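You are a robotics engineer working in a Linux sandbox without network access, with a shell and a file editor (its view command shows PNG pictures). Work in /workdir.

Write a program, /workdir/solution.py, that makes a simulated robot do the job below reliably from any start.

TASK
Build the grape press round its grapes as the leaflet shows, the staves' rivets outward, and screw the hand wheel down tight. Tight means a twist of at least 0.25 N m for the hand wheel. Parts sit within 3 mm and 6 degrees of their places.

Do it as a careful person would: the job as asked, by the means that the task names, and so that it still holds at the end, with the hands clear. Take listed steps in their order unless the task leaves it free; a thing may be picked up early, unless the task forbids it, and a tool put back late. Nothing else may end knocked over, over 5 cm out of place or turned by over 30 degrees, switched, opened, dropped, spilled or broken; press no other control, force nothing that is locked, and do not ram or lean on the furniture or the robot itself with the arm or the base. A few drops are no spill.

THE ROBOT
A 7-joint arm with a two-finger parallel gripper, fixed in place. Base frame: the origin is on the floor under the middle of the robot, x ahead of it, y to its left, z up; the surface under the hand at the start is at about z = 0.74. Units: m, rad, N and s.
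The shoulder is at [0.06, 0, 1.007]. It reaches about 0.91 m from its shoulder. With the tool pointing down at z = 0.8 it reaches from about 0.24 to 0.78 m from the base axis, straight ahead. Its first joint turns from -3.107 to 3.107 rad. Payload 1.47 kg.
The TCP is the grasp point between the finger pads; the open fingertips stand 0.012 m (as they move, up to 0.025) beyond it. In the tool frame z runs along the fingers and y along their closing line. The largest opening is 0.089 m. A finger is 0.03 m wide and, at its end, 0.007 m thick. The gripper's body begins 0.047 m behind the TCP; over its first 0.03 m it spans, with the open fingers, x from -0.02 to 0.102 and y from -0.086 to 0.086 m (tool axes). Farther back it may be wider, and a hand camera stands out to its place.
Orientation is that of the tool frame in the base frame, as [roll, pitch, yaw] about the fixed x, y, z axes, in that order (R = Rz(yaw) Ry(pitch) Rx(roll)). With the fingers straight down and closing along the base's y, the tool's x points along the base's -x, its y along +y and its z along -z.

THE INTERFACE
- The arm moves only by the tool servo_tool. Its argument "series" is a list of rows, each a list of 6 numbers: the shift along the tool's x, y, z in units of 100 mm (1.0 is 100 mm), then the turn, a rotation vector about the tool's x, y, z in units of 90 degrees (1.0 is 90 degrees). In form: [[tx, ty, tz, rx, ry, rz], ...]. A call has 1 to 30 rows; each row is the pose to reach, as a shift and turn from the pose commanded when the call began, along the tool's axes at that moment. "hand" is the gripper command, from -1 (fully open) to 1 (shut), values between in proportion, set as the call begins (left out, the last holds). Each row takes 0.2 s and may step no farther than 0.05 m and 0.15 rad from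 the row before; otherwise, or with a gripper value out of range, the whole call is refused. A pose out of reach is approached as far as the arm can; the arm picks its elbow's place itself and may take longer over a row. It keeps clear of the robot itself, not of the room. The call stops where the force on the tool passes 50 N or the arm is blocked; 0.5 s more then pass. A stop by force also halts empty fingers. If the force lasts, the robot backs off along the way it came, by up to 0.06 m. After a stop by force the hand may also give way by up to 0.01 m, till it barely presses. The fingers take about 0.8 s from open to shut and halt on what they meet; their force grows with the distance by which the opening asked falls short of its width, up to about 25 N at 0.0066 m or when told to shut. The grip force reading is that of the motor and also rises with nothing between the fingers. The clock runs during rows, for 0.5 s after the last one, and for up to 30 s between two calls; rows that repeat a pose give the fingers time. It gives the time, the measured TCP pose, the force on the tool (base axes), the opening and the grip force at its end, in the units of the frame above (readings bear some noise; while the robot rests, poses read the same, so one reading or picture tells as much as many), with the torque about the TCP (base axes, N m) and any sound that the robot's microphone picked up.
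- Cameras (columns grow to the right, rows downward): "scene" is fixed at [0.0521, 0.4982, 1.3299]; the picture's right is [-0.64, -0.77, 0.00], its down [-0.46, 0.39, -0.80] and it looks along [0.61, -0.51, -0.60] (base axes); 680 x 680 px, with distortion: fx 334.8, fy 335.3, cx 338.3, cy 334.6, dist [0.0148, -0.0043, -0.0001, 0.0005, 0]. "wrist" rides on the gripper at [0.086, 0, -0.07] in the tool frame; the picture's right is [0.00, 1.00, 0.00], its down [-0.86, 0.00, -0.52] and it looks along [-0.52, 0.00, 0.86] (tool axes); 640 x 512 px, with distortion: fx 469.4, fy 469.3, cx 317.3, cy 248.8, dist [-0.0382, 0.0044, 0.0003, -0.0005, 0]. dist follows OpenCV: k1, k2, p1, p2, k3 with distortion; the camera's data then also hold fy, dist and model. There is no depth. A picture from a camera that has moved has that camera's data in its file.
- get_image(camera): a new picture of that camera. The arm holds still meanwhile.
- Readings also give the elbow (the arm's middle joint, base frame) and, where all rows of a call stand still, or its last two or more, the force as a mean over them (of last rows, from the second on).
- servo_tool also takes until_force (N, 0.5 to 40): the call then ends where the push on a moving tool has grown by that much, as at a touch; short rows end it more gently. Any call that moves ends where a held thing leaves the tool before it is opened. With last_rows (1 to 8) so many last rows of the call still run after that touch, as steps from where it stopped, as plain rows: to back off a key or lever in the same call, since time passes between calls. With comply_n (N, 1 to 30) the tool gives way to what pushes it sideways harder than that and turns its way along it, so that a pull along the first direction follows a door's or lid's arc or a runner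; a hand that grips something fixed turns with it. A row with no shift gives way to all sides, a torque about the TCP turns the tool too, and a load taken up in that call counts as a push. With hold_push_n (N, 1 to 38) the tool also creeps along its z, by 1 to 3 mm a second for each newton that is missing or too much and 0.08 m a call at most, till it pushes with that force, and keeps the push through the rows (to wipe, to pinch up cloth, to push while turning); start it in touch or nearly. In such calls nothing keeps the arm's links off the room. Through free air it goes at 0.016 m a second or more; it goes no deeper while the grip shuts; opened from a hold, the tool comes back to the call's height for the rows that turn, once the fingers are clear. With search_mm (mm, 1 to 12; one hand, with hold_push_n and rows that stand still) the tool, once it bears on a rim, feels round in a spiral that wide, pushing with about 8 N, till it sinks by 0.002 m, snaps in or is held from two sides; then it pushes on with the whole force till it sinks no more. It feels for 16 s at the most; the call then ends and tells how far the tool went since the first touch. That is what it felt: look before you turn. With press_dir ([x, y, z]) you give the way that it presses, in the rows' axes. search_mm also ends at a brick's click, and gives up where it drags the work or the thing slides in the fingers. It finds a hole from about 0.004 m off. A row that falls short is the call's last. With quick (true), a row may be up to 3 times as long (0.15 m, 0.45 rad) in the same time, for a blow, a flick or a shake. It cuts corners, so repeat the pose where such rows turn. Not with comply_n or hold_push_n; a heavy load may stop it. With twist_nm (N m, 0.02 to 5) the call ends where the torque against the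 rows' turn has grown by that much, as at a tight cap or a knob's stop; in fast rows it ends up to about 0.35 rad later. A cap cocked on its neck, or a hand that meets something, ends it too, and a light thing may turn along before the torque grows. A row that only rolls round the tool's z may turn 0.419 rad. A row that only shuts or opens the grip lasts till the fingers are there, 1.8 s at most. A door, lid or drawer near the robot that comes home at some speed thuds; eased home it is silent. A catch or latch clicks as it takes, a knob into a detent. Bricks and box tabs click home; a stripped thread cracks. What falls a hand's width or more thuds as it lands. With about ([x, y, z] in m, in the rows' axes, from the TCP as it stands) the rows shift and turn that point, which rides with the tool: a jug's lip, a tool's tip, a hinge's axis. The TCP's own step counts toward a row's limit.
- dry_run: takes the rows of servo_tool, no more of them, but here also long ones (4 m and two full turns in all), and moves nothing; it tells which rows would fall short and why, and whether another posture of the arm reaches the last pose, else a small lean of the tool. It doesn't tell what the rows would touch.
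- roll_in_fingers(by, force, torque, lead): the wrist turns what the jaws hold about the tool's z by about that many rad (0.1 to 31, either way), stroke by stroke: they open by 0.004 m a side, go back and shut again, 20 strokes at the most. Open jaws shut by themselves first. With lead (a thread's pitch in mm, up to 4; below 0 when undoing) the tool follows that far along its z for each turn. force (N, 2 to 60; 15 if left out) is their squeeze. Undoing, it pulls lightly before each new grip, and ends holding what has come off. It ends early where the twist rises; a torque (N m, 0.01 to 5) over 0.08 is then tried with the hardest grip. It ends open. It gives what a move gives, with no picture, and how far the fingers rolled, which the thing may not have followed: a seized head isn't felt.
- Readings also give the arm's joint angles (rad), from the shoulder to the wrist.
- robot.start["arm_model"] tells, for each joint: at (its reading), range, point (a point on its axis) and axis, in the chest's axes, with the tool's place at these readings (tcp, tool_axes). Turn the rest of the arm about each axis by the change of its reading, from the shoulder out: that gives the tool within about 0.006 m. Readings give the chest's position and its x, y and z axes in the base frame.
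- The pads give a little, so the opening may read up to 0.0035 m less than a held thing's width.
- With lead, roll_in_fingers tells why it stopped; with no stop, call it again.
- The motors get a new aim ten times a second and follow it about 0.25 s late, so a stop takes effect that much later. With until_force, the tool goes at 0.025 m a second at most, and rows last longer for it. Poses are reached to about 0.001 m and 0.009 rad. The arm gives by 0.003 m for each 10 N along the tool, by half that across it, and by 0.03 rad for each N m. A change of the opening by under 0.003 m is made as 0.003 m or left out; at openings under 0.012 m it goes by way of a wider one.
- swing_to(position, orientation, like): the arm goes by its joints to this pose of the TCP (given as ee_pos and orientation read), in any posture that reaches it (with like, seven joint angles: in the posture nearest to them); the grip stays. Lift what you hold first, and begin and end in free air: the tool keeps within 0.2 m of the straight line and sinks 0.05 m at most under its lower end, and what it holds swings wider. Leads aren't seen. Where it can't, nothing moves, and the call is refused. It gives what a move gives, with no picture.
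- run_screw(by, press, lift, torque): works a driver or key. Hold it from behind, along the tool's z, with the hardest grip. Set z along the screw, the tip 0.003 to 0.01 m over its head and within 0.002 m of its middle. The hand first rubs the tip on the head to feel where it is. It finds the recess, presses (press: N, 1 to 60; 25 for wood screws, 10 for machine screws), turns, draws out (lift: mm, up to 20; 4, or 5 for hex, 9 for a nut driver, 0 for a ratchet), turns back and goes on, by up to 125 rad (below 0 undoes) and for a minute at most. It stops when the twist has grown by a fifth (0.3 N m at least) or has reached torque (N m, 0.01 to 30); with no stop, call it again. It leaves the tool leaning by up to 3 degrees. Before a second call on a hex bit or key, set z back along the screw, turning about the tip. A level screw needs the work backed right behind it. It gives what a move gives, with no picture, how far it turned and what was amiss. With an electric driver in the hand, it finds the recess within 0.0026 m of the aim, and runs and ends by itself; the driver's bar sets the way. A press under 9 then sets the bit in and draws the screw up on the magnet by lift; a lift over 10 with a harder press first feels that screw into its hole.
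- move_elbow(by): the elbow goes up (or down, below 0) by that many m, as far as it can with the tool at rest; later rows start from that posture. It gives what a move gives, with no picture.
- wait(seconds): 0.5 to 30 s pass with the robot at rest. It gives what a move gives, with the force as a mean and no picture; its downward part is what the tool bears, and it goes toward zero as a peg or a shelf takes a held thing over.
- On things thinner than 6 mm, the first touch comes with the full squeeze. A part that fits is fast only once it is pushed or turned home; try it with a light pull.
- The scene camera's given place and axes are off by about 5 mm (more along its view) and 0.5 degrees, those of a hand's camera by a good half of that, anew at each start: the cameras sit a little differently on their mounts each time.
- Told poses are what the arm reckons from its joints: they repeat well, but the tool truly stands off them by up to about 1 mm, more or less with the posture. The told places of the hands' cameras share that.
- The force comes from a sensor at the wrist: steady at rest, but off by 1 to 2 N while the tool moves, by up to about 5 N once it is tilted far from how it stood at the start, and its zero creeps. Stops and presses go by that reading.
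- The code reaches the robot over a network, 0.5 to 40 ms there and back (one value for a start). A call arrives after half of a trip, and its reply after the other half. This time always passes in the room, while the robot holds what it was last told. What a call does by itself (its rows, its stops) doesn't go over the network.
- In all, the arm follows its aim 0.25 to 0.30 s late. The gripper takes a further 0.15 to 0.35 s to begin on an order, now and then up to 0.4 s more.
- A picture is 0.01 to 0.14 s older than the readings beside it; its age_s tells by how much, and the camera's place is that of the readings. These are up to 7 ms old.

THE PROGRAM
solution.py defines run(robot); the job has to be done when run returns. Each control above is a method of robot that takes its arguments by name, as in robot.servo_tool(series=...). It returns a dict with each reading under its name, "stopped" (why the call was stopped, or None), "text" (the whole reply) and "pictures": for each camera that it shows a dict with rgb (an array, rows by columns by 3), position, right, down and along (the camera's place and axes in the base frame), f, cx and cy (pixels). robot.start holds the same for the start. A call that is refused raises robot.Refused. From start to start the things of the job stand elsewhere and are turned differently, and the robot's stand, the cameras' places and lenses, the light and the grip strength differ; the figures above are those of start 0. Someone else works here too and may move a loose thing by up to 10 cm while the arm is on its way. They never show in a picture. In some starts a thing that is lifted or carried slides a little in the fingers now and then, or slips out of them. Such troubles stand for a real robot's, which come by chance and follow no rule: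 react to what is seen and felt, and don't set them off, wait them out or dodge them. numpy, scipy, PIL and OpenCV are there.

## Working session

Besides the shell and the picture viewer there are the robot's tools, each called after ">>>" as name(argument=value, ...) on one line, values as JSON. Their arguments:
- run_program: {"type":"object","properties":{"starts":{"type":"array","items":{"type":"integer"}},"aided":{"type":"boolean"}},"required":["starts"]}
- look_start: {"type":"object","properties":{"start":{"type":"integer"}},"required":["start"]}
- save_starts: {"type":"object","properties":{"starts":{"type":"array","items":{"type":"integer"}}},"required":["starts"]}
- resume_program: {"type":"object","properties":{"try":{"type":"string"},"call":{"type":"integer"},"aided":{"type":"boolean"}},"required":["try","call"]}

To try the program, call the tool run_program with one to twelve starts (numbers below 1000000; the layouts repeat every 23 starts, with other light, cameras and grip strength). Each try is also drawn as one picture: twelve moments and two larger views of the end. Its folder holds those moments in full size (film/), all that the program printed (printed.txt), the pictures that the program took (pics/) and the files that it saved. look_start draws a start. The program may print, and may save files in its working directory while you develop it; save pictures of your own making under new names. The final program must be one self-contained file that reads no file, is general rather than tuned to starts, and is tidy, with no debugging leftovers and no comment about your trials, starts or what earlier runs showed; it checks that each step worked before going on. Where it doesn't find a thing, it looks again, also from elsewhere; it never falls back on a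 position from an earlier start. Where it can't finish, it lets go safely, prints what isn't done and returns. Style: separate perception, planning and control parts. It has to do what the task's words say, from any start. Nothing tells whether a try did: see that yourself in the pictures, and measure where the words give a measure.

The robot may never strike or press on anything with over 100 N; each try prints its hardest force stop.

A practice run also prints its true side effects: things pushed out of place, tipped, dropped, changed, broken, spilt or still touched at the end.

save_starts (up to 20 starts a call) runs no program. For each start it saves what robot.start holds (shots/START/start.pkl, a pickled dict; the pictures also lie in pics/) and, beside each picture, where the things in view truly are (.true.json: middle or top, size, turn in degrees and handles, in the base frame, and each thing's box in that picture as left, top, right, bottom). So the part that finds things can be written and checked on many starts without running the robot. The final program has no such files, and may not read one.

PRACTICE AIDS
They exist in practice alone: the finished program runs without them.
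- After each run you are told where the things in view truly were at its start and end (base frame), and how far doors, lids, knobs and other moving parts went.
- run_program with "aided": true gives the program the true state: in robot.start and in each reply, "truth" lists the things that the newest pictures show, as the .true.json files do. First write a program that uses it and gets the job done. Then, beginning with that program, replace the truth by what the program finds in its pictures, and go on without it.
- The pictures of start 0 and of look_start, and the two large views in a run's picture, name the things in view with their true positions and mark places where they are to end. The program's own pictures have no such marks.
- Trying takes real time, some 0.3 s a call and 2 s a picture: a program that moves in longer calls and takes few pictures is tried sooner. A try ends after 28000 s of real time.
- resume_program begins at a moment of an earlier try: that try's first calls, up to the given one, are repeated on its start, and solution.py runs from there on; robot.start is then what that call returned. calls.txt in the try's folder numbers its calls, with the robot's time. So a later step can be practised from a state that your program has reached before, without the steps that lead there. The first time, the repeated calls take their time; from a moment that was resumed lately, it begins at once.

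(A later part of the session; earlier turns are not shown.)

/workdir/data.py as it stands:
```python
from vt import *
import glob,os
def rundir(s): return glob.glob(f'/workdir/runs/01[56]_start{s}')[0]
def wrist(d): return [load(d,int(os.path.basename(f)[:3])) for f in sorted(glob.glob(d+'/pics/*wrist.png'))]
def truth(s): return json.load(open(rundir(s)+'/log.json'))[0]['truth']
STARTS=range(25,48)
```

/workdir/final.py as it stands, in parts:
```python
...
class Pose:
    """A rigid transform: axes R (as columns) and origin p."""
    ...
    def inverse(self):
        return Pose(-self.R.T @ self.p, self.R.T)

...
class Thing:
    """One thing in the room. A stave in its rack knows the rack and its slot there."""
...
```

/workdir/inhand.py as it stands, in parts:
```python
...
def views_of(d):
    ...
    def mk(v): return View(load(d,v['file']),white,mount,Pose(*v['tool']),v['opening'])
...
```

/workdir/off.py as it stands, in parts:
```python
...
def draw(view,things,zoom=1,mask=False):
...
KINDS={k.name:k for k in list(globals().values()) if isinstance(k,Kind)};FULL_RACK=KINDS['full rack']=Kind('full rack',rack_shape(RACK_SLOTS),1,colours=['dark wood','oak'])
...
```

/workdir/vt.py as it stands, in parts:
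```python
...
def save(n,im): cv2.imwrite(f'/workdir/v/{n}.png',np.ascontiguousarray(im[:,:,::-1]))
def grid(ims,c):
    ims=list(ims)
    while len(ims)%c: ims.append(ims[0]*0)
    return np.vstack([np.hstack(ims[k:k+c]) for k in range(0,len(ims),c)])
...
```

```bash
cd /workdir && cat src/f_control.py src/g_scout.py dbg.py lg.sh ed.py inhand.py lifts.py
```

```text
# ======================================================================================
# Control: the arm
# ======================================================================================

class Setback(Exception):
    """A step didn't work; it may be tried again."""


class Slipped(Setback):
    """The part has left the fingers."""


class Arm:
    """Motions of the tool. `aim` is the commanded pose, kept in step with the readings."""

    def __init__(self, robot):
        self.robot = robot
        self.reading = robot.start
        self.aim = self.pose
        self.holding = False

    @property
    def pose(self):
        axes = Rotation.from_euler("xyz", self.reading["orientation"]).as_matrix()
        return Pose(self.reading["ee_pos"], axes)

    @property
    def opening(self):
        return self.reading["grip_width"]

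    @property
    def force(self):
        return np.array(self.reading.get("mean force", self.reading["force"]))

    def call(self, control, **arguments):
        """Runs one control and returns why it stopped, or None."""
        try:
            self.reading = getattr(self.robot, control)(**arguments)
        except self.robot.Refused as refusal:
            raise Setback(f"{control} was refused: {refusal}") from None
        stop, self.aim = self.reading["stopped"], self.pose
        if self.holding and ("left the tool" in (stop or "") or self.opening < 2 * MM):
            self.holding = False
            raise Slipped("the part left the fingers")
        return stop

    def follow(self, poses, opening=None, **options):
        """Runs through the poses and returns why it stopped early, or None."""
        if opening is not None:
            options["hand"] = float(np.clip(1 - 2 * opening / FULL_OPENING, -1, 1))
        poses = list(poses)
        while poses:
            origin, rows = self.aim.inverse(), []
            while poses and len(rows) < 30:
                step = origin * poses[0]
                swing = turn_vector(step.R)
                if rows and np.linalg.norm(swing) > 2.8:
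                    break
                rows.append(np.r_[step.p * 10, swing / (np.pi / 2)].tolist())
                target = poses.pop(0)
            stop = self.call("servo_tool", series=rows, **options)
            if not stop and np.linalg.norm(self.pose.p - target.p) > 8 * MM:
                stop = "the pose wasn't reached"
            if stop:
                return stop
            self.aim = between(target, self.pose, min(1.0, 0.25 + np.linalg.norm(rows[-1]) / 1.5))
        return None

    def travel(self, poses, opening=None):
        """Runs through free air and comes to rest."""
        stop = self.follow(poses + poses[-1:], opening)
        if stop:
            raise Setback(stop)

    @property
    def stride(self):
        return (28 if self.holding else 46) * MM

    def move(self, goal, opening=None):
        self.travel(straight(self.aim, goal, self.stride, self.holding), opening)

    def sweep(self, goal, opening=None):
        self.travel(arc(self.aim, goal, self.stride, self.holding), opening)

    def touch(self, goal, force, detour=lambda pose: pose):
        """Moves until the force has grown that much; tells whether it did."""
        way = [detour(pose) for pose in straight(self.aim, goal, 4.5 * MM)]
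        return self.follow(way, until_force=force) is not None

    def set_fingers(self, opening):
        self.holding = False
        self.follow([self.aim] * 3, opening)

    def swing(self, goal, joints):
        self.call("swing_to", position=goal.p.tolist(), like=joints.tolist(),
                  orientation=Rotation.from_matrix(goal.R).as_euler("xyz").tolist())

    def raise_elbow(self):
        if abs(self.reading["joint angles"][2]) > 0.6:
            self.call("move_elbow", by=0.2)

    def picture(self):
        return self.robot.get_image(camera="wrist")["pictures"]["wrist"]


# ======================================================================================
# Control: looking about
# ======================================================================================

class Scout:
    """Takes the camera round and keeps the room's list of things up to date."""

    FOUND = 0.5               # silhouette score from which a part counts as seen
    RACK_FOUND = 0.3
    PRESENT = 0.55            # share of a part that has to show its colour
    ALL_ROUND = ((0, 0.5), (1.6, 0), (2.4, 0.2), (0, 0.12), (-1.6, 0), (-2.4, 0.2))   # roll, pitch

    def __init__(self, arm, planner):
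        self.arm, self.planner, self.room = arm, planner, planner.room
        self.white, self.mount = None, Pose()

    def shot(self):
        return self.arm.picture(), self.arm.pose, self.arm.opening

    def develop(self, shots):
        return [View(picture, self.white, self.mount, tool, opening)
                for picture, tool, opening in shots]

    def look(self):
        return self.develop([self.shot()])[0]

    def go(self, goal, opening, grip=None):
        """Travels clear of all things, with the fingers at that opening or holding the grip."""
        widest = max(opening, self.arm.opening)
        points, ignored = gripper_points(round(widest / MM)), []
        if grip:
            points, ignored = np.vstack([points, grip.load()]), [grip.thing]
        corners = goal and self.planner.route(self.arm.pose, goal, points, ignored)
        if not corners:
            raise Setback("there is no clear path")
        first, last = corners
        if np.linalg.norm(first.p - self.arm.pose.p) > MM:
            self.arm.move(first)
        self.arm.sweep(last, None if grip else opening)
        if last is not goal:
            self.arm.move(goal)

    def shot_of(self, target, distance, roll=0.0, pitch=0.5):
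        self.go(self.planner.viewpoint(target, distance, roll, pitch), FULL_OPENING)
        return self.shot()

    def sweep_table(self, spread=0.8):
        """Pictures of the whole table, from high above it."""
        angles = np.linspace(-spread, spread, 9) * (-1 if self.arm.pose.p[1] > 0 else 1)
        poses = [Pose(SHOULDER + heading(angle) * 0.53 + UP * (TABLE + 0.43),
                      tool_axes(angle, 0.4 if k % 2 else 0.8)) for k, angle in enumerate(angles)]
        self.arm.swing(poses[0], self.planner.kinematics.solve(poses[0]))
        shots = []
        for pose in poses:
            self.arm.sweep(pose, FULL_OPENING)
            shots.append(self.shot())
        return shots

    # ---- the first survey

    def survey(self):
        shots = self.sweep_table()
        self.white = table_colour([picture for picture, _, _ in shots])
        if not self.find_furniture(self.develop(shots)):
            shots += self.sweep_table(1.1)
            if not self.find_furniture(self.develop(shots)):
                raise Setback("the press and its two racks weren't found")
        shots += self.calibrate_on_press(shots)
        views = self.develop(shots)
        for rack in self.room.loose(RACK):
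            self.orient_rack(rack, views)
        for step in STEPS[1:]:
            self.find_parts(step.kind, len(step.places), views)
        self.room.mark_table()

    def find_furniture(self, views):
        room = self.room
        room.things = []
        for score, pose in Finder(views, []).anywhere(PRESS)[:1]:
            if score > self.FOUND:
                room.press = room.add(PRESS, pose)
        for score, pose in Finder(views, room.things).anywhere(PRINTS, np.linspace(-1, 1, 21))[:1]:
            if score > self.RACK_FOUND:
                room.add(LEAFLET, pose)
        for score, pose in Finder(views, room.things).anywhere(stocked_rack(RACK_SLOTS))[:2]:
            if score > self.RACK_FOUND:
                rack = room.add(RACK, pose)
                for slot in RACK_SLOTS:
                    room.add(STAVE, pose * slot, rack=rack, slot=slot)
        return room.press in room.things and len(room.loose(RACK)) == 2

    def calibrate_on_press(self, earlier):
        """Looks at the press from all round, for its pose and for the camera's true seat."""
        press, others = self.room.press, self.room.without(self.room.press)
        shots = [self.shot_of(press.pose(UP * 60 * MM), 0.35, *angle) for angle in self.ALL_ROUND]
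        press.pose, self.mount, fit = calibrate(self.develop(earlier + shots), press, others)
        if fit < 0.6:
            raise Setback("the press couldn't be measured")
        views = self.develop(shots)
        press.pose = max((press.pose * Pose(R=socket.R) for socket in SOCKETS),
                         key=lambda pose: spout_and_feet_seen(views, pose))
        return shots

    def orient_rack(self, rack, views):
        """Finds out which way the rivets face, looking from the rack's ends if need be."""
        others = self.room.without(rack, *self.room.staves_in(rack))
        outward = np.sign((rack.pose.p - self.room.press.pose.p) @ rack.pose.R[:, 0])
        ends = [rack.pose((side * outward * 70 * MM, 0, 0)) for side in (1, -1)]
        while True:
            ways = [refine(views, Thing(stocked_rack(RACK_SLOTS), rack.pose * Pose.flat(0, 0, 0, yaw)),
                           others)[0] for yaw in (0, np.pi)]
            rivets = [rivets_seen(views, [Thing(STAVE, way * slot) for slot in RACK_SLOTS], others)
                      for way in ways]
            if (max(rivets) > 0.06 and min(rivets) < max(rivets) / 3) or not ends:
                return self.set_rack(rack, ways[int(np.argmax(rivets))])
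            views = views + self.develop([self.shot_of(ends.pop(0) + UP * 60 * MM, 0.3)])

    def set_rack(self, rack, pose):
        rack.pose = pose
        for stave in self.room.staves_in(rack):
            stave.pose = pose * stave.slot

    def find_parts(self, kind, count, views):
        """Adds up to so many parts of the kind that the views show."""
        for score, pose in Finder(views, self.room.things).anywhere(kind)[:count]:
            if score > self.FOUND:
                self.room.add(kind, refine(views, Thing(kind, pose), self.room.things)[0])

    # ---- looking again

    def relocate(self, thing, views, reach, swing):
        """Measures the thing anew if it is within reach of where it was; tells whether it is."""
        group, sought, least = [thing], thing, self.FOUND
        if thing.rack:
            staves = self.room.staves_in(thing.rack)
            group, least = staves + [thing.rack], self.RACK_FOUND
            sought = Thing(stocked_rack(tuple(stave.slot for stave in staves)), thing.rack.pose)
        others = self.room.without(*group)
        finder = Finder(views, others)
        swing = min(swing, np.pi / (2 if thing.rack else sought.kind.folds))
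        score, pose = finder.near(sought.kind, sought.pose, reach, np.arange(-swing, swing + 0.01, 0.1))
        if reach > 20 * MM:
            score, pose = finder.near(sought.kind, pose, 15 * MM, np.linspace(-0.15, 0.15, 7))
        if score < least:
            return False
        pose, _ = refine(views, Thing(sought.kind, pose), others, reaches=(10, 6, 4, 2, 2))
        if thing.rack:
            self.set_rack(thing.rack, pose)
        else:
            thing.pose = pose
        return True

    def views_round(self, spot, angles=ALL_ROUND, distance=0.35):
        return self.develop([self.shot_of(spot, distance, *angle) for angle in angles])

    def confirm(self, thing):
        """Takes a picture from here, and tells whether the thing is about where it was."""
        views, others = [self.look()], self.room.without(thing)
        if thing.rack or self.room.on_table(thing):
            if not self.relocate(thing, views, 10 * MM, 0.1):
                return False
        return colour_seen(views, thing, others) > self.PRESENT

    def find_moved(self, thing):
        """Looks for a thing that has been pushed about on the table; tells whether it is found."""
        views = self.views_round(thing.middle, self.ALL_ROUND[:2], 0.42)
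        return (self.relocate(thing, views, 0.13, np.pi)
                and colour_seen(views, thing, self.room.without(thing)) > self.PRESENT)

    def find_fallen(self, thing, spot):
        """Looks all round the spot for a thing that may lie anyhow; tells whether it is found."""
        others = self.room.without(thing)
        for _ in range(2):
            views = self.views_round(spot)
            carving = Carving(views, others, thing.kind, spot, 0.17, 3 * MM)
            pose, fit = carving.best_pose()
            found = Thing(thing.kind, pose)
            if fit > 0.25 and colour_seen(views, found, others) > self.PRESENT:
                thing.pose, thing.rack = pose, None
                return True
            spot, _ = carving.brightest()
        return False

    def search_table(self, kind):
        """Looks over the whole table for one more part of the kind."""
        self.go(self.planner.viewpoint(self.room.press.middle, 0.42), FULL_OPENING)
        views = self.develop(self.sweep_table())
        self.find_parts(kind, 1, views)
        if not self.room.loose(kind):
            spot, _ = Carving(views, self.room.things, kind, (0.55, 0), 0.65, 8 * MM).brightest()
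            thing = Thing(kind, Pose(spot))
            if not self.find_fallen(thing, spot):
                raise Setback(f"no {kind.name} was found")
            self.room.things.append(thing)

    def press_seen(self, view, held):
        """Follows the press if it has been nudged; tells whether it is about where it was."""
        press = self.room.press
        pose, fit = refine([view], press, self.room.without(press, held) + [held],
                           (3 * MM, 3 * MM, 0, 0, 0, 0.02), (10, 6, 4, 2, 2))
        if fit > 0.45 and not near(pose, press.pose, 1.5 * MM, 0.02):
            self.room.move_press(pose)
        return fit > 0.45

    def seat_seen(self, thing):
        """Whether a part that was just let go sits in its place; else its pose is measured."""
        others, goal = self.room.without(thing), thing.pose
        views = [self.look()]
        for more in (self.ALL_ROUND[1:5:3], ()):
            pose, fit = refine(views, thing, others, (3 * MM, 3 * MM, 0, 0, 0, 0.05), (14, 10, 6, 4, 2, 2))
            coloured = colour_seen(views, thing, others) > self.PRESENT
            true = near(Pose(pose(thing.shape.middle), pose.R), Pose(thing.middle, goal.R), 2.2 * MM, 0.07)
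            if coloured and (thing.kind is STAVE or (fit > 0.3 and true)):
                return True
            views += self.views_round(thing.middle, more, 0.27)
        if coloured and fit > 0.3:
            thing.pose = pose
        else:
            self.find_fallen(thing, thing.middle)
        return False


# ---------------------------------------------------------------- DEBUG TAIL
import pickle as _pk, json as _js, time as _tm
_log=open('log.txt','w',buffering=1); _S={'n':0,'t':0,'views':[],'room':None,'truth':None}
_print=print
def L(*a): _print(f"[{_S['n']} t{_S['t']:.0f}]",*a,file=_log)
def print(*a):
    L('PRINT',*a);_S['p']=_S.get('p',0)+1
    if _S['p']<5 or 'Not done' in str(a[0]) or 'is built' in str(a[0]): _print(f"[{_S['n']}]",*[str(x)[:110] for x in a])
def F(p): return f'({p.p[0]*1e3:.1f},{p.p[1]*1e3:.1f},{(p.p[2]-TABLE)*1e3:.1f},{np.degrees(p.yaw):.1f},t{np.degrees(p.tilt):.1f})'
def D(a,b,c=np.zeros(3)): return f'd{((a(c)-b(c))*1e3).round(1).tolist()}r{np.degrees(turn_vector(a.R@b.R.T)).round(1).tolist()}'
_call=Arm.call
def _c(self,control,**k):
    _S['n']+=1
    try: return _call(self,control,**k)
    finally:
        r=self.reading;_S['t']=r['time']
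        L(' ',control,len(k.get('series',[])),{a:(round(b,2) if isinstance(b,float) else b) for a,b in k.items() if a not in('series','position','like','orientation')},F(self.pose),'w%.1f'%(r['grip_width']*1e3),'F',r['force'],r['ft_torque'],'J3 %.1f'%r['joint angles'][2],r['stopped'] or '')
Arm.call=_c
def _pic(self):
    _S['n']+=1;r=self.robot.get_image(camera='wrist');_S['truth']=r.get('truth')
    room=_S['room'];_S['views'].append(dict(n=_S['n'],tool=(self.pose.p,self.pose.R),opening=self.opening,truth=r.get('truth'),white=_S['scout'].white,mount=(_S['scout'].mount.p,_S['scout'].mount.R),things=[(t.kind.name,t.pose.p,t.pose.R,t.place is not None) for t in room.things]))
    _pk.dump(_S['views'],open('views.pkl','wb'));L('  picture');return r['pictures']['wrist']
Arm.picture=_pic
def _wrap(o,name,after):
    f=getattr(o,name) if not isinstance(o,dict) else o[name]
    def g(*a,**k):
        t=_tm.process_time();r=f(*a,**k);s=after(r,*a,**k)
        if s: L(name,s,f'{_tm.process_time()-t:.1f}s')
        return r
    o.__setitem__(name,g) if isinstance(o,dict) else setattr(o,name,g)
def _init(r,self,arm,pl): _S['room']=pl.room;_S['scout']=self
_wrap(Scout,'__init__',_init)
_wrap(Finder,'near',lambda r,s,k,g,reach,sw: len(s.views)<3 and f'{k.name} {r[0]:.2f} {D(r[1],g)}')
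_wrap(Finder,'anywhere',lambda r,s,k,*a: f'{k.name} '+' '.join(f'{x:.2f}{F(p)}' for x,p in r[:3]))
_wrap(globals(),'refine',lambda r,v,t,*a,**k: len(v)!=6 and f'{t.kind.name} {F(r[0])} fit {r[1]:.2f} {D(r[0],t.pose,t.shape.middle)}')
def _hs(r,v,k,h,w):
    _S['views'][-1]['hold']=(k.name,h.p,h.R,w,r[0].p,r[0].R);_pk.dump(_S['views'],open('views.pkl','wb'))
    return f'{k.name} fit {r[1]:.2f} origin {D(r[0].inverse(),h.inverse())} at pads {D(r[0].inverse(),h.inverse(),h(UP*0.014))}'
_wrap(globals(),'hold_seen',_hs)
_wrap(globals(),'calibrate',lambda r,*a: f'{F(r[0])} {(r[1].p*1e3).round(1)} {(turn_vector(r[1].R)*1e3).round(1)} {r[2]:.2f}')
_wrap(globals(),'rivets_seen',lambda r,*a: f'{r:.2f}')
_wrap(Planner,'next_move',lambda r,s,t,*a: f'{t.kind.name} '+('NONE' if r is None else f'from {F(t.pose)} lean {lean_of(r.grip.tool):.2f} roll {roll_of(r.grip.tool):.1f} open {r.grip.opening*1e3:.0f} esc {np.round(r.grip.escape,3)} to {F(r.goal)} drop {r.drop*1e3:.0f} {"ASIDE" if r.place is None else ""}{"SLIDE" if r.slides else ""}'))
_wrap(Builder,'lower',lambda r,*a: f'left {r*1e3:.1f}')
_wrap(globals(),'colour_seen',lambda r,v,t,o: r<0.85 and f'{t.kind.name} {r:.2f}')
_wrap(Carving,'best_pose',lambda r,s: f'{s.kind.name} {F(r[0])} fit {r[1]:.2f}')
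#!/bin/bash
# lg.sh RUN FROM TO
awk -v a=$2 -v b=$3 '{n=substr($1,2)+0; if(n>=a&&n<=b) print}' runs/*$1/log.txt | grep -v '  picture' | cut -c1-200 | sed "s/ t[0-9]*\]/]/; s/servo_tool/s/; s/ \[[-0-9., ]*\] J3 [-0-9.]*//; s/stopped in row \([0-9]*\): the force on the tool changed.*/touch\1/; s/, /,/g; s/ [0-9.]*s$//; s/'until_force': /uf/; s/'hand': /h/; s/origin.*at pads//; s/esc \[0. 0. 0.\]//; s/  */ /g"
def sub(f,a,b):
    f=[x for x in __import__('glob').glob(f'/workdir/src/{f}*')+[f]][0]
    s=open(f).read(); assert s.count(a)==1,(f,s.count(a),a); open(f,'w').write(s.replace(a,b))
def cut(f,a,b,new=''):
    f=[x for x in __import__('glob').glob(f'/workdir/src/{f}*')+[f]][0]
    s=open(f).read(); i=s.index(a); j=s.index(b,i) if b else len(s); open(f,'w').write(s[:i]+new+s[j:])
from off import *
import sys
def views_of(d):
    V=pickle.load(open(d+'/views.pkl','rb'))
    fs=sorted(glob.glob(d+'/pics/*wrist.png'))
    ns=[int(os.path.basename(f).split('_')[0]) for f in fs]
    assert len(ns)>=len(V),(len(ns),len(V))
    ns=ns[-len(V):]
    for v,n in zip(V,ns): v['file']=n
    white=V[-1]['white'];mount=Pose(*V[-1]['mount'])
    def mk(v): return View(load(d,v['file']),white,mount,Pose(*v['tool']),v['opening'])
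    return V,mk
if __name__=='__main__':
    d=sys.argv[1];V,mk=views_of(d);ims=[]
    H=[v for v in V if 'hold' in v]
    for k in map(int,sys.argv[2:]):
        v=H[k];view=mk(v);name,hp,hR,w,rp,rR=v['hold']
        im=draw(view,[Thing(KINDS[name],view.tool*Pose(rp,rR).inverse())],2)
        ims.append(im[240:840,440:840])
    save('a',grid(ims,len(ims)))
import re,sys,glob
for d in sorted(sum((glob.glob(f'runs/{a}*') for a in sys.argv[1:]),[])):
    out=[];cur=None
    for l in open(d+'/log.txt'):
        m=re.match(r'\[(\d+) t(\d+)\]',l);n,t=int(m[1]),int(m[2])
        w=re.search(r',t([\d.]+)\) w([-\d.]+)',l)
        if "'hand': 1.0" in l and w and float(w[2])>2: cur=dict(t=t,lean=float(w[1]),w=float(w[2]),s='',lift=False)
        elif cur and "'until_force': 15" in l: cur['lift']=True
        elif cur and 'hold_seen' in l:
            v=[float(x) for x in re.findall(r'-?[\d.]+',l.split('at pads')[1])[:6]]
            if abs(v[2])>2.5 or abs(v[4])>2.5: cur['s']=f'~{v[2]:.0f},{v[4]:.0f}'
        if cur and ('left the' in l or ("'hand'" in l and "'hand': 1.0" not in l) or 'roll_in' in l):
            if cur['lift']: out.append(f"{'L' if cur['lean']>10 else ''}{t-cur['t']}{cur['s']}{'!!' if 'left the' in l else ''}")
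            cur=None
    print(d[-2:],' '.join(out))
```

```bash
cd /workdir && ls runs | tail -30 && sed -i "s/m=re.match(r'\\\\\[(\\\\d+) t(\\\\d+)\\\\\]',l);n,t=int(m\[1\]),int(m\[2\])/m=re.match(r'\\\\[(\\\\d+) t(\\\\d+)\\\\]',l)\n        if not m: continue\n        n,t=int(m[1]),int(m[2])/" lifts.py && python3 lifts.py 018 019 020
```

```text
016_start38
016_start39
016_start40
016_start41
016_start42
016_start43
016_start44
016_start45
016_start46
016_start47
017_start48
018_start49
018_start50
018_start51
019_start52
019_start53
019_start54
019_start56
019_start57
019_start58
019_start59
019_start60
020_start55
020_start61
020_start62
020_start63
020_start64
020_start65
020_start66
020_start67
49 14 14 17 16 17 16 18 19 20 18 19 20 15 19 19 16 19 19 17 67~-0,-7
50 16 15 18 41 19 18 14 17 16 18 19 19 15 17 24 18 19 18 17 13 66
51 13 18 18 15 18 18 19 20 17 20 19 L24 14 20 20 18 17 L17 18 69
52 14 17 16 17 19 16 12 16 17 16 18 17 15 16 29~1,-4 16 19 16 16 65
53 12 16 16 13 17 16 16 16 18 17 17 19 15 16 17 22 19 17 16 62
54 14 16 15 16 12 16 19 15 17 16 17 19 13 9~-1,-5 33
56 14 16 16 18 13 17 20 15 18 16 17 18 13 15 21 18 16 19 17 66
57 13 11 14 15 16 17 17 19 15 17 17 18 14 17 L19 15 18 17 L14 L10 63
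58 13 14 17 15 18 17 15 14 17 17 18 18 13 32~-1,4 33
59 12 12 15 16 17 13 16 17 16 18 16 18 14 22 10~-0,-5
60 12 16 15 13 17 16 16 17 17 18 17 20 15 17 22 18 17 17 16 L13 64
55 12 17 L17~11,-3 17~3,-0 L16~3,-0 12 17 L21 L17 L16~10,9 18 L20 L19 L66~19,4
61 13 18 L21 L16~11,18 13!! 19 L21 L61~5,-6 L17~4,1 19 L20 L19~6,-11 21 L24 L21 15 20 L19~5,-1 20 L19~12,-14 19 L22 25 L28 L27 L25~18,11 L4!! L38~18,15 L28~12,-1 L21 17 L21 23~3,-2 L32~3,-0 L19~8,17 5!! 18 L21 29 L21~3,-0
62 13 15 22 L21 L18 19 L22 L17~18,-11 19 L23 L15~-0,-6 24~4,-0 L25 L28~2,4 L20~2,6 21 L25 L20~3,4 22 L26~11,-4 L23 L22~19,15
63 15 18 L20 L20 L17 5 13~3,0 18 L23~5,-0 L17 L16~-0,12 19 L21 L18~3,-0 L19~9,-8 20 L20
64 13~5,1 15 19~3,-0 L21 22 L21~-2,-17 L32 L19 18 18 19 L15!! 18 L4!! 18 L17 16!! 19 L17
65 12 13~4,-1 20 L13!! L19~3,0 L18~0,-6
66 12 20 L22 L20 L16~3,-6 12 21 L23 L17~12,5 13!! 18 L31~14,-4 L21 L18 18 L20~5,-0 L17 26~5,0 L30 L20 22 16 19~3,-0 L31 L23 18 L26~12,6 19 L18 L17 18 L56~18,-18 6!!
67 12 17 L24 L15 21~4,-0 L25~3,-0 L22 L19~12,-11 20 L6!! 20 L25 L16~7,3 13 21 L26 L21~12,-13 14 L21~4,-0 L3!! L15~5,3 19 L20 L19 L18 19~6,-2 L20 L18 20 L20~7,-2 L21 22 L20 L18~8,-3
```

```bash
cd /workdir && ./lg.sh 020_start61 28 135 | grep -v "^\[[0-9]*\] s [0-9]* {} " | cut -c1-170
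```

```text
[29] s 22 {h-1.0} (563.6,0.9,303.3,-0.2,t6.6) w88.8 F [-0.1,0.1,-0.3] 
[32] s 14 {h-1.0} (494.7,-94.7,298.3,-91.5,t0.1) w88.8 F [0.0,0.1,0.1] 
[36] s 9 {h-1.0} (461.9,-31.4,303.3,-137.7,t11.6) w88.8 F [0.1,-0.1,0.1] 
[37] calibrate (499.3,0.1,-0.0,0.0,t0.0) [-2.1 -1.2 4.4] [ 2.3 2.2 -0.9] 0.92
[37] refine rack (587.4,208.2,0.0,111.9,t0.0) fit 0.58 d[0.6,0.7,0.0]r[-0.0,-0.0,1.2]
[37] refine rack (587.3,208.0,0.0,-68.1,t0.0) fit 0.44 d[0.5,0.5,0.0]r[0.0,0.0,1.2]
[37] rivets_seen 0.12
[37] rivets_seen -0.01
[37] refine rack (472.1,-239.6,0.0,-90.1,t0.0) fit 0.63 d[4.8,-1.1,0.0]r[0.0,-0.0,-0.1]
[37] refine rack (472.2,-239.2,-0.0,89.9,t0.0) fit 0.46 d[4.9,-0.7,-0.0]r[0.0,-0.0,-0.1]
[37] rivets_seen 0.09
[37] rivets_seen -0.01
[37] anywhere hoop 0.83(343.9,287.6,0.0,144.3,t0.0) 0.18(416.0,159.0,0.0,93.5,t0.0) 0.18(489.8,257.4,0.0,12.1,t0.0)
[37] refine hoop (343.9,287.6,0.0,144.0,t0.0) fit 0.78 d[0.0,0.0,0.0]r[0.0,0.0,-0.3]
[37] anywhere half plate 0.93(289.5,-27.8,-0.0,-27.1,t0.0) 0.90(318.0,-198.0,-0.0,-87.1,t0.0) 0.61(336.4,-423.2,-0.0,177.1,t0.0)
[37] refine half plate (290.1,-27.1,0.0,-26.6,t0.0) fit 0.93 d[0.8,1.0,0.0]r[0.0,0.0,0.5]
[37] refine half plate (318.3,-198.3,0.0,-86.9,t0.0) fit 0.89 d[0.4,-0.3,0.0]r[-0.0,-0.0,0.3]
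[37] anywhere dark block 0.87(453.9,-487.1,-0.0,162.1,t0.0) 0.85(484.1,-345.6,0.0,0.0,t0.0) 0.50(867.1,663.8,0.0,0.0,t0.0)
[37] refine dark block (454.8,-487.2,-0.0,162.6,t0.0) fit 0.90 d[0.9,-0.1,-0.0]r[0.0,-0.0,0.5]
[37] refine dark block (483.9,-345.9,-0.0,-0.3,t0.0) fit 0.83 d[-0.2,-0.3,-0.0]r[-0.0,-0.0,-0.3]
[37] anywhere cross block 0.90(311.8,-414.6,-0.0,77.9,t0.0) 0.46(346.9,818.4,0.0,99.3,t0.0) 0.45(844.0,740.2,0.0,65.7,t0.0)
[37] refine cross block (312.7,-414.8,0.0,77.1,t0.0) fit 0.95 d[0.8,-0.2,0.0]r[0.0,0.0,-0.8]
[37] anywhere washer 0.80(608.3,387.5,0.0,-5.7,t0.0)
[37] refine washer (607.5,386.8,-0.0,-5.3,t0.0) fit 0.85 d[-0.8,-0.7,-0.0]r[0.0,-0.0,0.4]
[37] anywhere hand wheel 0.85(541.7,464.2,-0.0,27.1,t0.0)
[37] refine hand wheel (542.4,463.7,0.0,26.4,t0.0) fit 0.71 d[0.7,-0.5,0.0]r[0.0,-0.0,-0.7]
[37] next_move stave from (443.2,-189.5,12.0,-90.1,t0.0) lean 0.00 roll 0.5 open 28 esc [0 0 0] to (499.3,-68.9,36.0,-90.0,t0.0) drop 0 
[38] s 21 {h0.38} (443.3,-187.2,303.2,0.1,t0.2) w27.2 F [0.1,0.0,0.2] 
[40] near rack 0.65 d[0.0,0.0,0.0]r[0.0,0.0,0.0]
[40] refine rack (471.3,-239.9,0.0,-90.1,t0.0) fit 0.45 d[-0.8,-0.3,0.0]r[0.0,-0.0,-0.0]
[40] next_move stave from (442.4,-189.8,12.0,-90.1,t0.0) lean 0.00 roll 0.5 open 28 esc [0 0 0] to (499.3,-68.9,36.0,-90.0,t0.0) drop 0 
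[41] s 2 {h0.38} (442.9,-186.9,155.0,-0.0,t0.2) w27.2 F [0.1,-0.1,0.0] 
[42] s 8 {uf5.0} (442.9,-187.0,122.7,0.0,t0.1) w27.2 F [0.2,-0.2,0.3] 
[43] s 3 {h1.0} (442.8,-186.9,122.5,0.0,t0.1) w8.8 F [0.1,0.0,0.1] 
[44] s 5 {uf15.0} (442.9,-187.3,144.0,0.0,t0.1) w8.8 F [-0.1,-0.2,-0.3] 
[47] hold_seen stave fit 0.71 d[0.3,0.0,0.6]r[0.2,-0.7,-0.0]
[47] refine press (499.1,0.0,-0.0,0.0,t0.0) fit 0.93 d[-0.2,-0.1,-0.0]r[-0.0,-0.0,-0.0]
[49] s 20 {uf5.0} (499.1,-66.7,165.7,0.5,t0.5) w8.8 F [-0.6,0.2,0.3] touch16
[49] lower left 18.6
[50] s 3 {h0.66} (498.9,-66.7,165.7,0.5,t0.9) w14.8 F [0.1,-0.1,0.0] 
[51] s 5 {uf5.0} (499.4,-64.9,146.8,0.0,t0.8) w14.8 F [0.2,-0.1,0.1] 
[52] s 3 {h0.66} (499.3,-65.1,146.8,0.0,t0.8) w14.8 F [0.2,-0.1,0.0] 
[54] refine stave (499.3,-69.2,36.0,-90.2,t0.0) fit 0.38 d[0.0,-0.3,0.0]r[0.0,0.0,-0.2]
[54] next_move stave from (442.3,-239.8,12.0,-90.1,t0.0) lean 0.00 roll 0.6 open 28 esc [0 0 0] to (464.8,-59.7,36.0,-120.0,t0.0) drop 0 
[55] s 6 {h0.38} (441.9,-237.7,237.2,-0.3,t0.1) w28.0 F [0.2,0.0,0.1] 
[57] near rack 0.62 d[2.4,0.0,0.0]r[0.0,0.0,0.0]
[57] refine rack (471.8,-239.8,0.0,-90.6,t0.0) fit 0.42 d[-1.8,0.1,0.0]r[0.0,0.0,-0.4]
[57] next_move stave from (442.9,-239.5,12.0,-90.6,t0.0) lean 0.00 roll 0.5 open 28 esc [0 0 0] to (464.8,-59.7,36.0,-120.0,t0.0) drop 0 
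[58] s 2 {h0.38} (443.1,-236.7,154.6,-0.7,t0.4) w28.0 F [0.1,-0.1,0.2] 
[59] s 8 {uf5.0} (443.1,-237.8,121.7,-0.8,t0.1) w28.0 F [0.3,-0.1,0.2] 
[60] s 3 {h1.0} (443.1,-237.8,121.8,-0.8,t0.1) w9.2 F [0.1,0.1,0.1] 
[61] s 5 {uf15.0} (443.3,-237.5,143.5,-0.8,t0.1) w8.8 F [0.0,-0.1,-0.2] 
[64] hold_seen stave fit 0.70 d[-0.2,0.7,-0.2]r[-0.3,0.1,0.3]
[64] refine press (499.3,0.3,0.0,-0.1,t0.0) fit 0.91 d[0.0,0.2,0.0]r[0.0,-0.0,-0.1]
[64] PRINT stave: it sits askew in the fingers
[67] hold_seen stave fit 0.60 d[0.0,0.1,0.1]r[0.1,-0.3,0.0]
[69] s 9 {uf5.0} (606.9,-166.6,109.6,-29.9,t0.3) w8.8 F [-0.1,0.0,1.0] touch9
[69] lower left -0.0
[70] s 3 {h0.66} (607.0,-166.6,109.6,-29.9,t0.3) w14.8 F [0.2,-0.3,0.2] 
[71] next_move stave from (604.5,-168.4,0.0,-120.0,t0.0) lean 0.38 roll 0.2 open 28 to (533.8,-59.6,36.0,-60.0,t0.0) drop 0 
[72] s 4 {h0.38} (602.0,-165.2,199.7,-30.3,t22.1) w28.0 F [-0.1,-0.2,0.2] 
[74] near stave 0.81 d[0.0,0.0,0.0]r[0.0,0.0,0.0]
[74] refine stave (605.6,-168.9,0.0,-119.8,t0.0) fit 0.41 d[1.1,-0.5,0.0]r[-0.0,0.0,0.2]
[74] next_move stave from (605.6,-168.9,0.0,-119.8,t0.0) lean 0.38 roll 0.2 open 28 to (533.8,-59.6,36.0,-60.0,t0.0) drop 0 
[75] s 2 {h0.38} (603.3,-164.8,146.1,-29.9,t21.7) w28.0 F [0.4,-0.4,-0.3] 
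[76] s 8 {uf5.0} (603.3,-165.6,113.1,-29.7,t21.7) w28.0 F [0.3,-0.1,0.0] 
[77] s 3 {h1.0} (603.4,-165.4,113.2,-29.7,t21.7) w9.2 F [0.3,-0.2,0.2] 
[78] s 5 {uf15.0} (603.4,-165.5,135.8,-29.7,t21.7) w9.2 F [0.1,-0.2,-0.4] 
[81] hold_seen stave fit 0.67 d[-0.0,0.2,0.0]r[-0.4,-0.4,-0.1]
[81] refine press (499.3,0.0,0.0,0.0,t0.0) fit 0.98 d[-0.0,-0.1,0.0]r[-0.0,0.0,0.0]
[81] PRINT stave: it sits askew in the fingers
[84] hold_seen stave fit 0.60 d[0.1,0.2,0.0]r[-0.2,-0.0,-0.0]
[86] s 9 {uf5.0} (602.9,-164.0,113.6,-30.2,t21.8) w9.2 F [0.2,-0.2,0.8] touch9
[86] lower left 0.4
[87] s 3 {h0.66} (602.9,-164.0,113.6,-30.2,t21.8) w14.8 F [0.2,-0.2,0.1] 
[88] next_move stave from (604.5,-168.4,0.0,-120.0,t0.0) lean 0.38 roll 0.2 open 28 to (464.8,-59.7,36.0,-120.0,t0.0) drop 1 
[89] s 7 {h0.38} (609.4,-169.2,202.5,-30.0,t21.7) w28.0 F [-0.1,0.2,0.3] 
[91] near stave 0.84 d[-1.5,1.5,0.0]r[0.0,0.0,0.0]
[91] refine stave (600.6,-165.6,0.0,-124.0,t0.0) fit 0.45 d[-2.5,1.4,0.0]r[-0.0,-0.0,-4.0]
[91] next_move stave from (600.6,-165.6,0.0,-124.0,t0.0) lean 0.38 roll 0.3 open 28 to (464.8,-59.7,36.0,-120.0,t0.0) drop 1 
[92] s 2 {h0.38} (605.1,-165.4,145.8,-34.1,t21.9) w28.0 F [0.5,0.1,-0.3] 
[93] s 8 {uf5.0} (605.3,-165.9,114.0,-34.3,t21.8) w28.0 F [0.1,0.0,0.2] 
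[94] s 3 {h1.0} (605.3,-165.9,114.1,-34.3,t21.9) w9.2 F [0.0,0.1,0.2] 
[95] s 5 {uf15.0} (605.5,-166.0,137.0,-34.3,t21.8) w9.2 F [0.3,0.0,-0.4] 
[98] hold_seen stave fit 0.52 d[-0.1,0.3,10.9]r[-0.1,18.3,0.1]
[98] refine press (499.4,0.7,-0.0,-0.0,t0.0) fit 0.89 d[0.1,0.6,-0.0]r[-0.0,-0.0,-0.0]
[100] s 25 {uf5.0} (479.7,-65.4,171.4,-29.8,t39.9) w9.2 F [0.4,-0.1,0.9] touch25
[100] lower left 8.4
[101] s 3 {h0.66} (479.7,-65.5,171.4,-30.3,t40.0) w14.8 F [0.4,0.0,0.2] 
[102] s 2 {uf5.0} (478.9,-64.5,163.4,-30.3,t40.0) w14.8 F [0.3,-0.3,0.9] 
[103] s 3 {h0.66} (478.7,-64.7,163.5,-30.3,t39.9) w14.8 F [0.2,-0.1,0.8] 
[105] refine stave (462.3,-63.1,36.0,-120.1,t0.0) fit 0.29 d[-2.5,-3.5,0.0]r[0.0,-0.0,-0.1]
[105] next_move stave from (442.4,-289.5,12.0,-90.6,t0.0) lean 0.00 roll 0.6 open 28 esc [0 0 0] to (533.8,-59.6,36.0,-60.0,t0.0) drop 0 
[106] s 13 {h0.38} (442.2,-287.1,253.5,-0.7,t0.3) w28.0 F [0.1,0.0,0.0] 
[108] near rack 0.68 d[0.0,0.0,0.0]r[0.0,0.0,0.0]
[108] refine rack (472.1,-239.5,0.0,-90.0,t0.0) fit 0.43 d[0.2,0.4,0.0]r[0.0,0.0,0.5]
[108] next_move stave from (443.0,-289.4,12.0,-90.0,t0.0) lean 0.00 roll 0.6 open 28 esc [0 0 0] to (533.8,-59.6,36.0,-60.0,t0.0) drop 0 
[109] s 2 {h0.38} (443.2,-287.3,154.8,-0.2,t0.2) w28.0 F [0.3,-0.1,0.2] 
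[110] s 8 {uf5.0} (443.7,-287.5,121.6,-0.2,t0.2) w28.0 F [0.3,0.0,0.0] 
[111] s 3 {h1.0} (443.7,-287.1,121.5,0.1,t0.1) w9.2 F [0.5,-0.1,0.2] 
[112] s 5 {uf15.0} (443.8,-287.1,143.7,0.1,t0.1) w8.8 F [0.2,0.0,-0.2] 
[115] hold_seen stave fit 0.67 d[-0.1,-0.1,-0.0]r[0.0,-0.4,-0.2]
[115] refine press (499.4,0.4,-0.0,0.0,t0.0) fit 0.93 d[0.1,0.3,-0.0]r[-0.0,-0.0,0.0]
[115] PRINT stave: it sits askew in the fingers
[117] PRINT stave: the part left the fingers
[118] s 3 {h0.82} (606.4,-166.6,139.2,-29.9,t0.7) w8.0 F [0.2,-0.2,0.4] 
[121] s 7 {h-1.0} (578.3,-160.1,286.1,-17.4,t28.5) w88.8 F [0.2,-0.3,-0.2] 
[123] s 18 {h-1.0} (630.1,-77.3,285.2,74.5,t0.0) w88.8 F [0.1,-0.1,-0.1] 
[127] s 9 {h-1.0} (580.4,-128.2,283.5,120.6,t11.5) w88.8 F [0.4,0.0,0.1] 
[129] s 22 {h-1.0} (667.9,-188.7,283.3,-17.3,t6.9) w88.8 F [0.1,-0.1,-0.2] 
[132] s 14 {h-1.0} (573.9,-257.5,279.2,-108.7,t0.2) w88.8 F [0.2,0.0,0.1] 
```

```bash
cd /workdir && cat off.py && cat > ih2.py <<'E'
from inhand import *
# ih2.py RUN n1 n2 ... : in-hand pictures (by call number), fitted hold drawn
ims=[]
for a in sys.argv[1:]:
    r,n=a.split(':');d=glob.glob(f'runs/*{r}')[0];V,mk=views_of(d)
    v=min(V,key=lambda v:abs(v['n']-int(n)));view=mk(v);name,hp,hR,w,rp,rR=v['hold']
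    for p,R in((hp,hR),(rp,rR)):
        im=draw(view,[Thing(KINDS[name],view.tool*Pose(p,R).inverse())],2)
        ims.append(im[240:1000,440:840])
save('a',grid(ims,len(ims)))
E
python3 ih2.py 020_start61:98 020_start62:0 2>&1 | tail -3; grep -n "hold_seen" runs/020_start62/log.txt | sed 's/origin.*at pads//' | head -40
```

```text
from data import *
import time,pickle
for f in ('a_geometry','b_parts','c_perception','d_kinematics'): exec(compile(open(f'/workdir/src/{f}.py').read(),f,'exec'))
def mkview(p,white,mount=Pose(),opening=0.0887):
    told=Pose(p['position'],turn(turn_vector(np.column_stack([p['right'],p['down'],p['along']]))))
    return View(p,white,mount,told*Pose(CAMERA_MOUNT.p,turn(turn_vector(CAMERA_MOUNT.R))).inverse(),opening)
def draw(view,things,zoom=1,mask=False):
    im=np.ascontiguousarray(np.clip(view.rgb*150,0,255).astype(np.uint8))
    if zoom!=1: im=cv2.resize(im,None,fx=zoom,fy=zoom,interpolation=cv2.INTER_CUBIC)
    for t in things:
        if len(t.shape.edges):
            P=t.pose(t.shape.edges[:,0]);P=P[view.shows(P,things)]
        else: P=t.pose(t.shape.corners)
        for u in (view.project(P)+.5)*zoom-.5: cv2.circle(im,tuple(np.clip(u,-9,9999).round().astype(int).tolist()),1 if zoom>1 or not len(t.shape.edges) else 0,(0,255,0),-1)
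    return im
def fmt(p): return f'({p.p[0]*1000:.1f},{p.p[1]*1000:.1f},{(p.p[2]-TABLE)*1000:.1f},{np.degrees(p.yaw):.1f})'
KINDS={k.name:k for k in list(globals().values()) if isinstance(k,Kind)};FULL_RACK=KINDS['full rack']=Kind('full rack',rack_shape(RACK_SLOTS),1,colours=['dark wood','oak'])
def world(s):
    white,mp,mR,K=pickle.load(open(f'/workdir/v/world{s}.pkl','rb'))
    return white,Pose(mp,mR),[Thing(KINDS[n],Pose(p,R)) for n,p,R in K]
    v=min(V,key=lambda v:abs(v['n']-int(n)));view=mk(v);name,hp,hR,w,rp,rR=v['hold']
                                                                           ~^^^^^^^^
KeyError: 'hold'
85:[50 t108] hold_seen stave fit 0.68  d[-0.4, 0.7, -0.3]r[0.1, -0.1, 0.1] 0.7s
109:[66 t133] hold_seen stave fit 0.63  d[0.3, 0.6, 0.3]r[0.3, -0.6, 0.4] 0.6s
133:[82 t158] hold_seen stave fit 0.64  d[0.2, 0.5, 0.9]r[-0.1, -1.0, 0.3] 0.6s
140:[86 t166] hold_seen stave fit 0.62  d[-0.2, 0.2, -0.1]r[0.1, -0.1, 0.2] 0.7s
160:[100 t188] hold_seen stave fit 0.39  d[0.0, 0.1, 0.0]r[-0.5, 0.5, -0.2] 0.6s
166:[103 t195] hold_seen stave fit 0.53  d[-0.2, 0.3, -0.1]r[0.1, -0.4, 0.1] 0.6s
186:[117 t218] hold_seen stave fit 0.51  d[1.0, 0.5, 0.2]r[0.1, 1.5, -0.0] 0.8s
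209:[132 t244] hold_seen stave fit 0.53  d[0.3, 0.7, 0.3]r[-0.2, 0.2, 0.1] 0.7s
216:[136 t252] hold_seen stave fit 0.59  d[0.2, 0.2, 0.2]r[0.4, -0.5, 0.1] 0.7s
236:[150 t274] hold_seen stave fit 0.43  d[0.1, 0.3, 0.1]r[-0.4, 0.3, -0.0] 0.6s
243:[154 t282] hold_seen stave fit 0.46  d[0.0, 0.2, 0.1]r[0.3, -0.5, 0.2] 0.8s
263:[168 t305] hold_seen stave fit 0.17  d[0.4, 0.0, 18.2]r[-0.0, -10.8, -0.0] 0.7s
287:[184 t334] hold_seen stave fit 0.41  d[-0.1, 0.8, -2.0]r[-0.6, 0.5, -0.0] 0.8s
293:[187 t339] hold_seen stave fit 0.57  d[0.3, 0.6, 2.2]r[0.2, -0.6, 0.3] 0.8s
314:[202 t362] hold_seen stave fit 0.53  d[-0.3, 0.5, -0.1]r[-0.5, -0.5, -0.0] 0.7s
321:[206 t370] hold_seen stave fit 0.55  d[0.1, 0.6, 0.0]r[0.1, 0.5, 0.2] 0.8s
341:[220 t391] hold_seen stave fit 0.53  d[0.0, 0.0, -0.2]r[0.0, -5.7, 0.0] 0.7s
397:[262 t468] hold_seen stave fit 0.71  d[0.5, 0.9, 3.8]r[-0.4, -0.3, 0.1] 0.7s
404:[266 t479] hold_seen stave fit 0.61  d[-0.4, 0.1, -0.1]r[0.5, -0.4, -0.1] 0.6s
426:[281 t505] hold_seen stave fit 0.63  d[-0.4, 0.5, 1.8]r[-0.2, -0.3, 0.1] 0.7s
433:[285 t514] hold_seen stave fit 0.68  d[-0.1, 0.2, -0.0]r[-0.1, -0.0, 0.0] 0.7s
455:[300 t542] hold_seen stave fit 0.27  d[-0.1, 0.4, -0.0]r[-0.2, -0.1, 0.2] 0.7s
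462:[304 t552] hold_seen stave fit 0.54  d[0.0, 0.4, 2.5]r[-0.2, 4.3, 0.3] 0.7s
484:[319 t582] hold_seen stave fit 0.40  d[0.2, -0.0, 1.5]r[0.0, 5.5, -0.0] 0.5s
510:[336 t612] hold_seen stave fit 0.58  d[-0.2, 0.8, -0.2]r[-0.2, 0.1, 0.1] 0.7s
516:[339 t620] hold_seen stave fit 0.53  d[-0.2, 0.4, -0.1]r[0.1, -0.2, 0.3] 0.7s
538:[354 t645] hold_seen stave fit 0.61  d[-0.3, 0.4, 2.3]r[-0.3, -0.2, 0.0] 0.6s
545:[358 t655] hold_seen stave fit 0.66  d[-0.1, 0.4, -0.0]r[-0.1, -0.1, 0.1] 0.5s
567:[373 t681] hold_seen stave fit 0.44  d[0.3, 0.5, 3.4]r[-0.6, 4.0, 0.7] 0.6s
594:[391 t713] hold_seen stave fit 0.56  d[0.2, 0.4, 0.2]r[-0.1, 0.1, 0.0] 0.6s
600:[394 t720] hold_seen stave fit 0.62  d[-0.3, 0.0, -0.1]r[0.2, -0.9, 0.1] 0.6s
622:[409 t746] hold_seen stave fit 0.58  d[-0.5, 0.4, 5.6]r[-0.3, -0.4, 0.0] 0.5s
629:[413 t756] hold_seen stave fit 0.65  d[-0.4, -0.0, 11.0]r[0.1, -3.8, 0.1] 0.6s
671:[447 t812] hold_seen stave fit 0.67  d[0.2, 0.3, 0.9]r[0.2, -1.0, 0.1] 0.6s
678:[451 t820] hold_seen stave fit 0.59  d[0.1, 0.6, 0.2]r[0.1, -0.2, 0.3] 0.8s
702:[467 t852] hold_seen stave fit 0.35  d[-0.0, 0.0, 18.6]r[-0.0, 14.7, -0.0] 0.6s
```

```bash
cd /workdir && python3 ih2.py 020_start61:98 020_start62:168 020_start62:467 020_start62:413 2>&1 | tail -3; ls v/a.png
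```

```text
v/a.png
```

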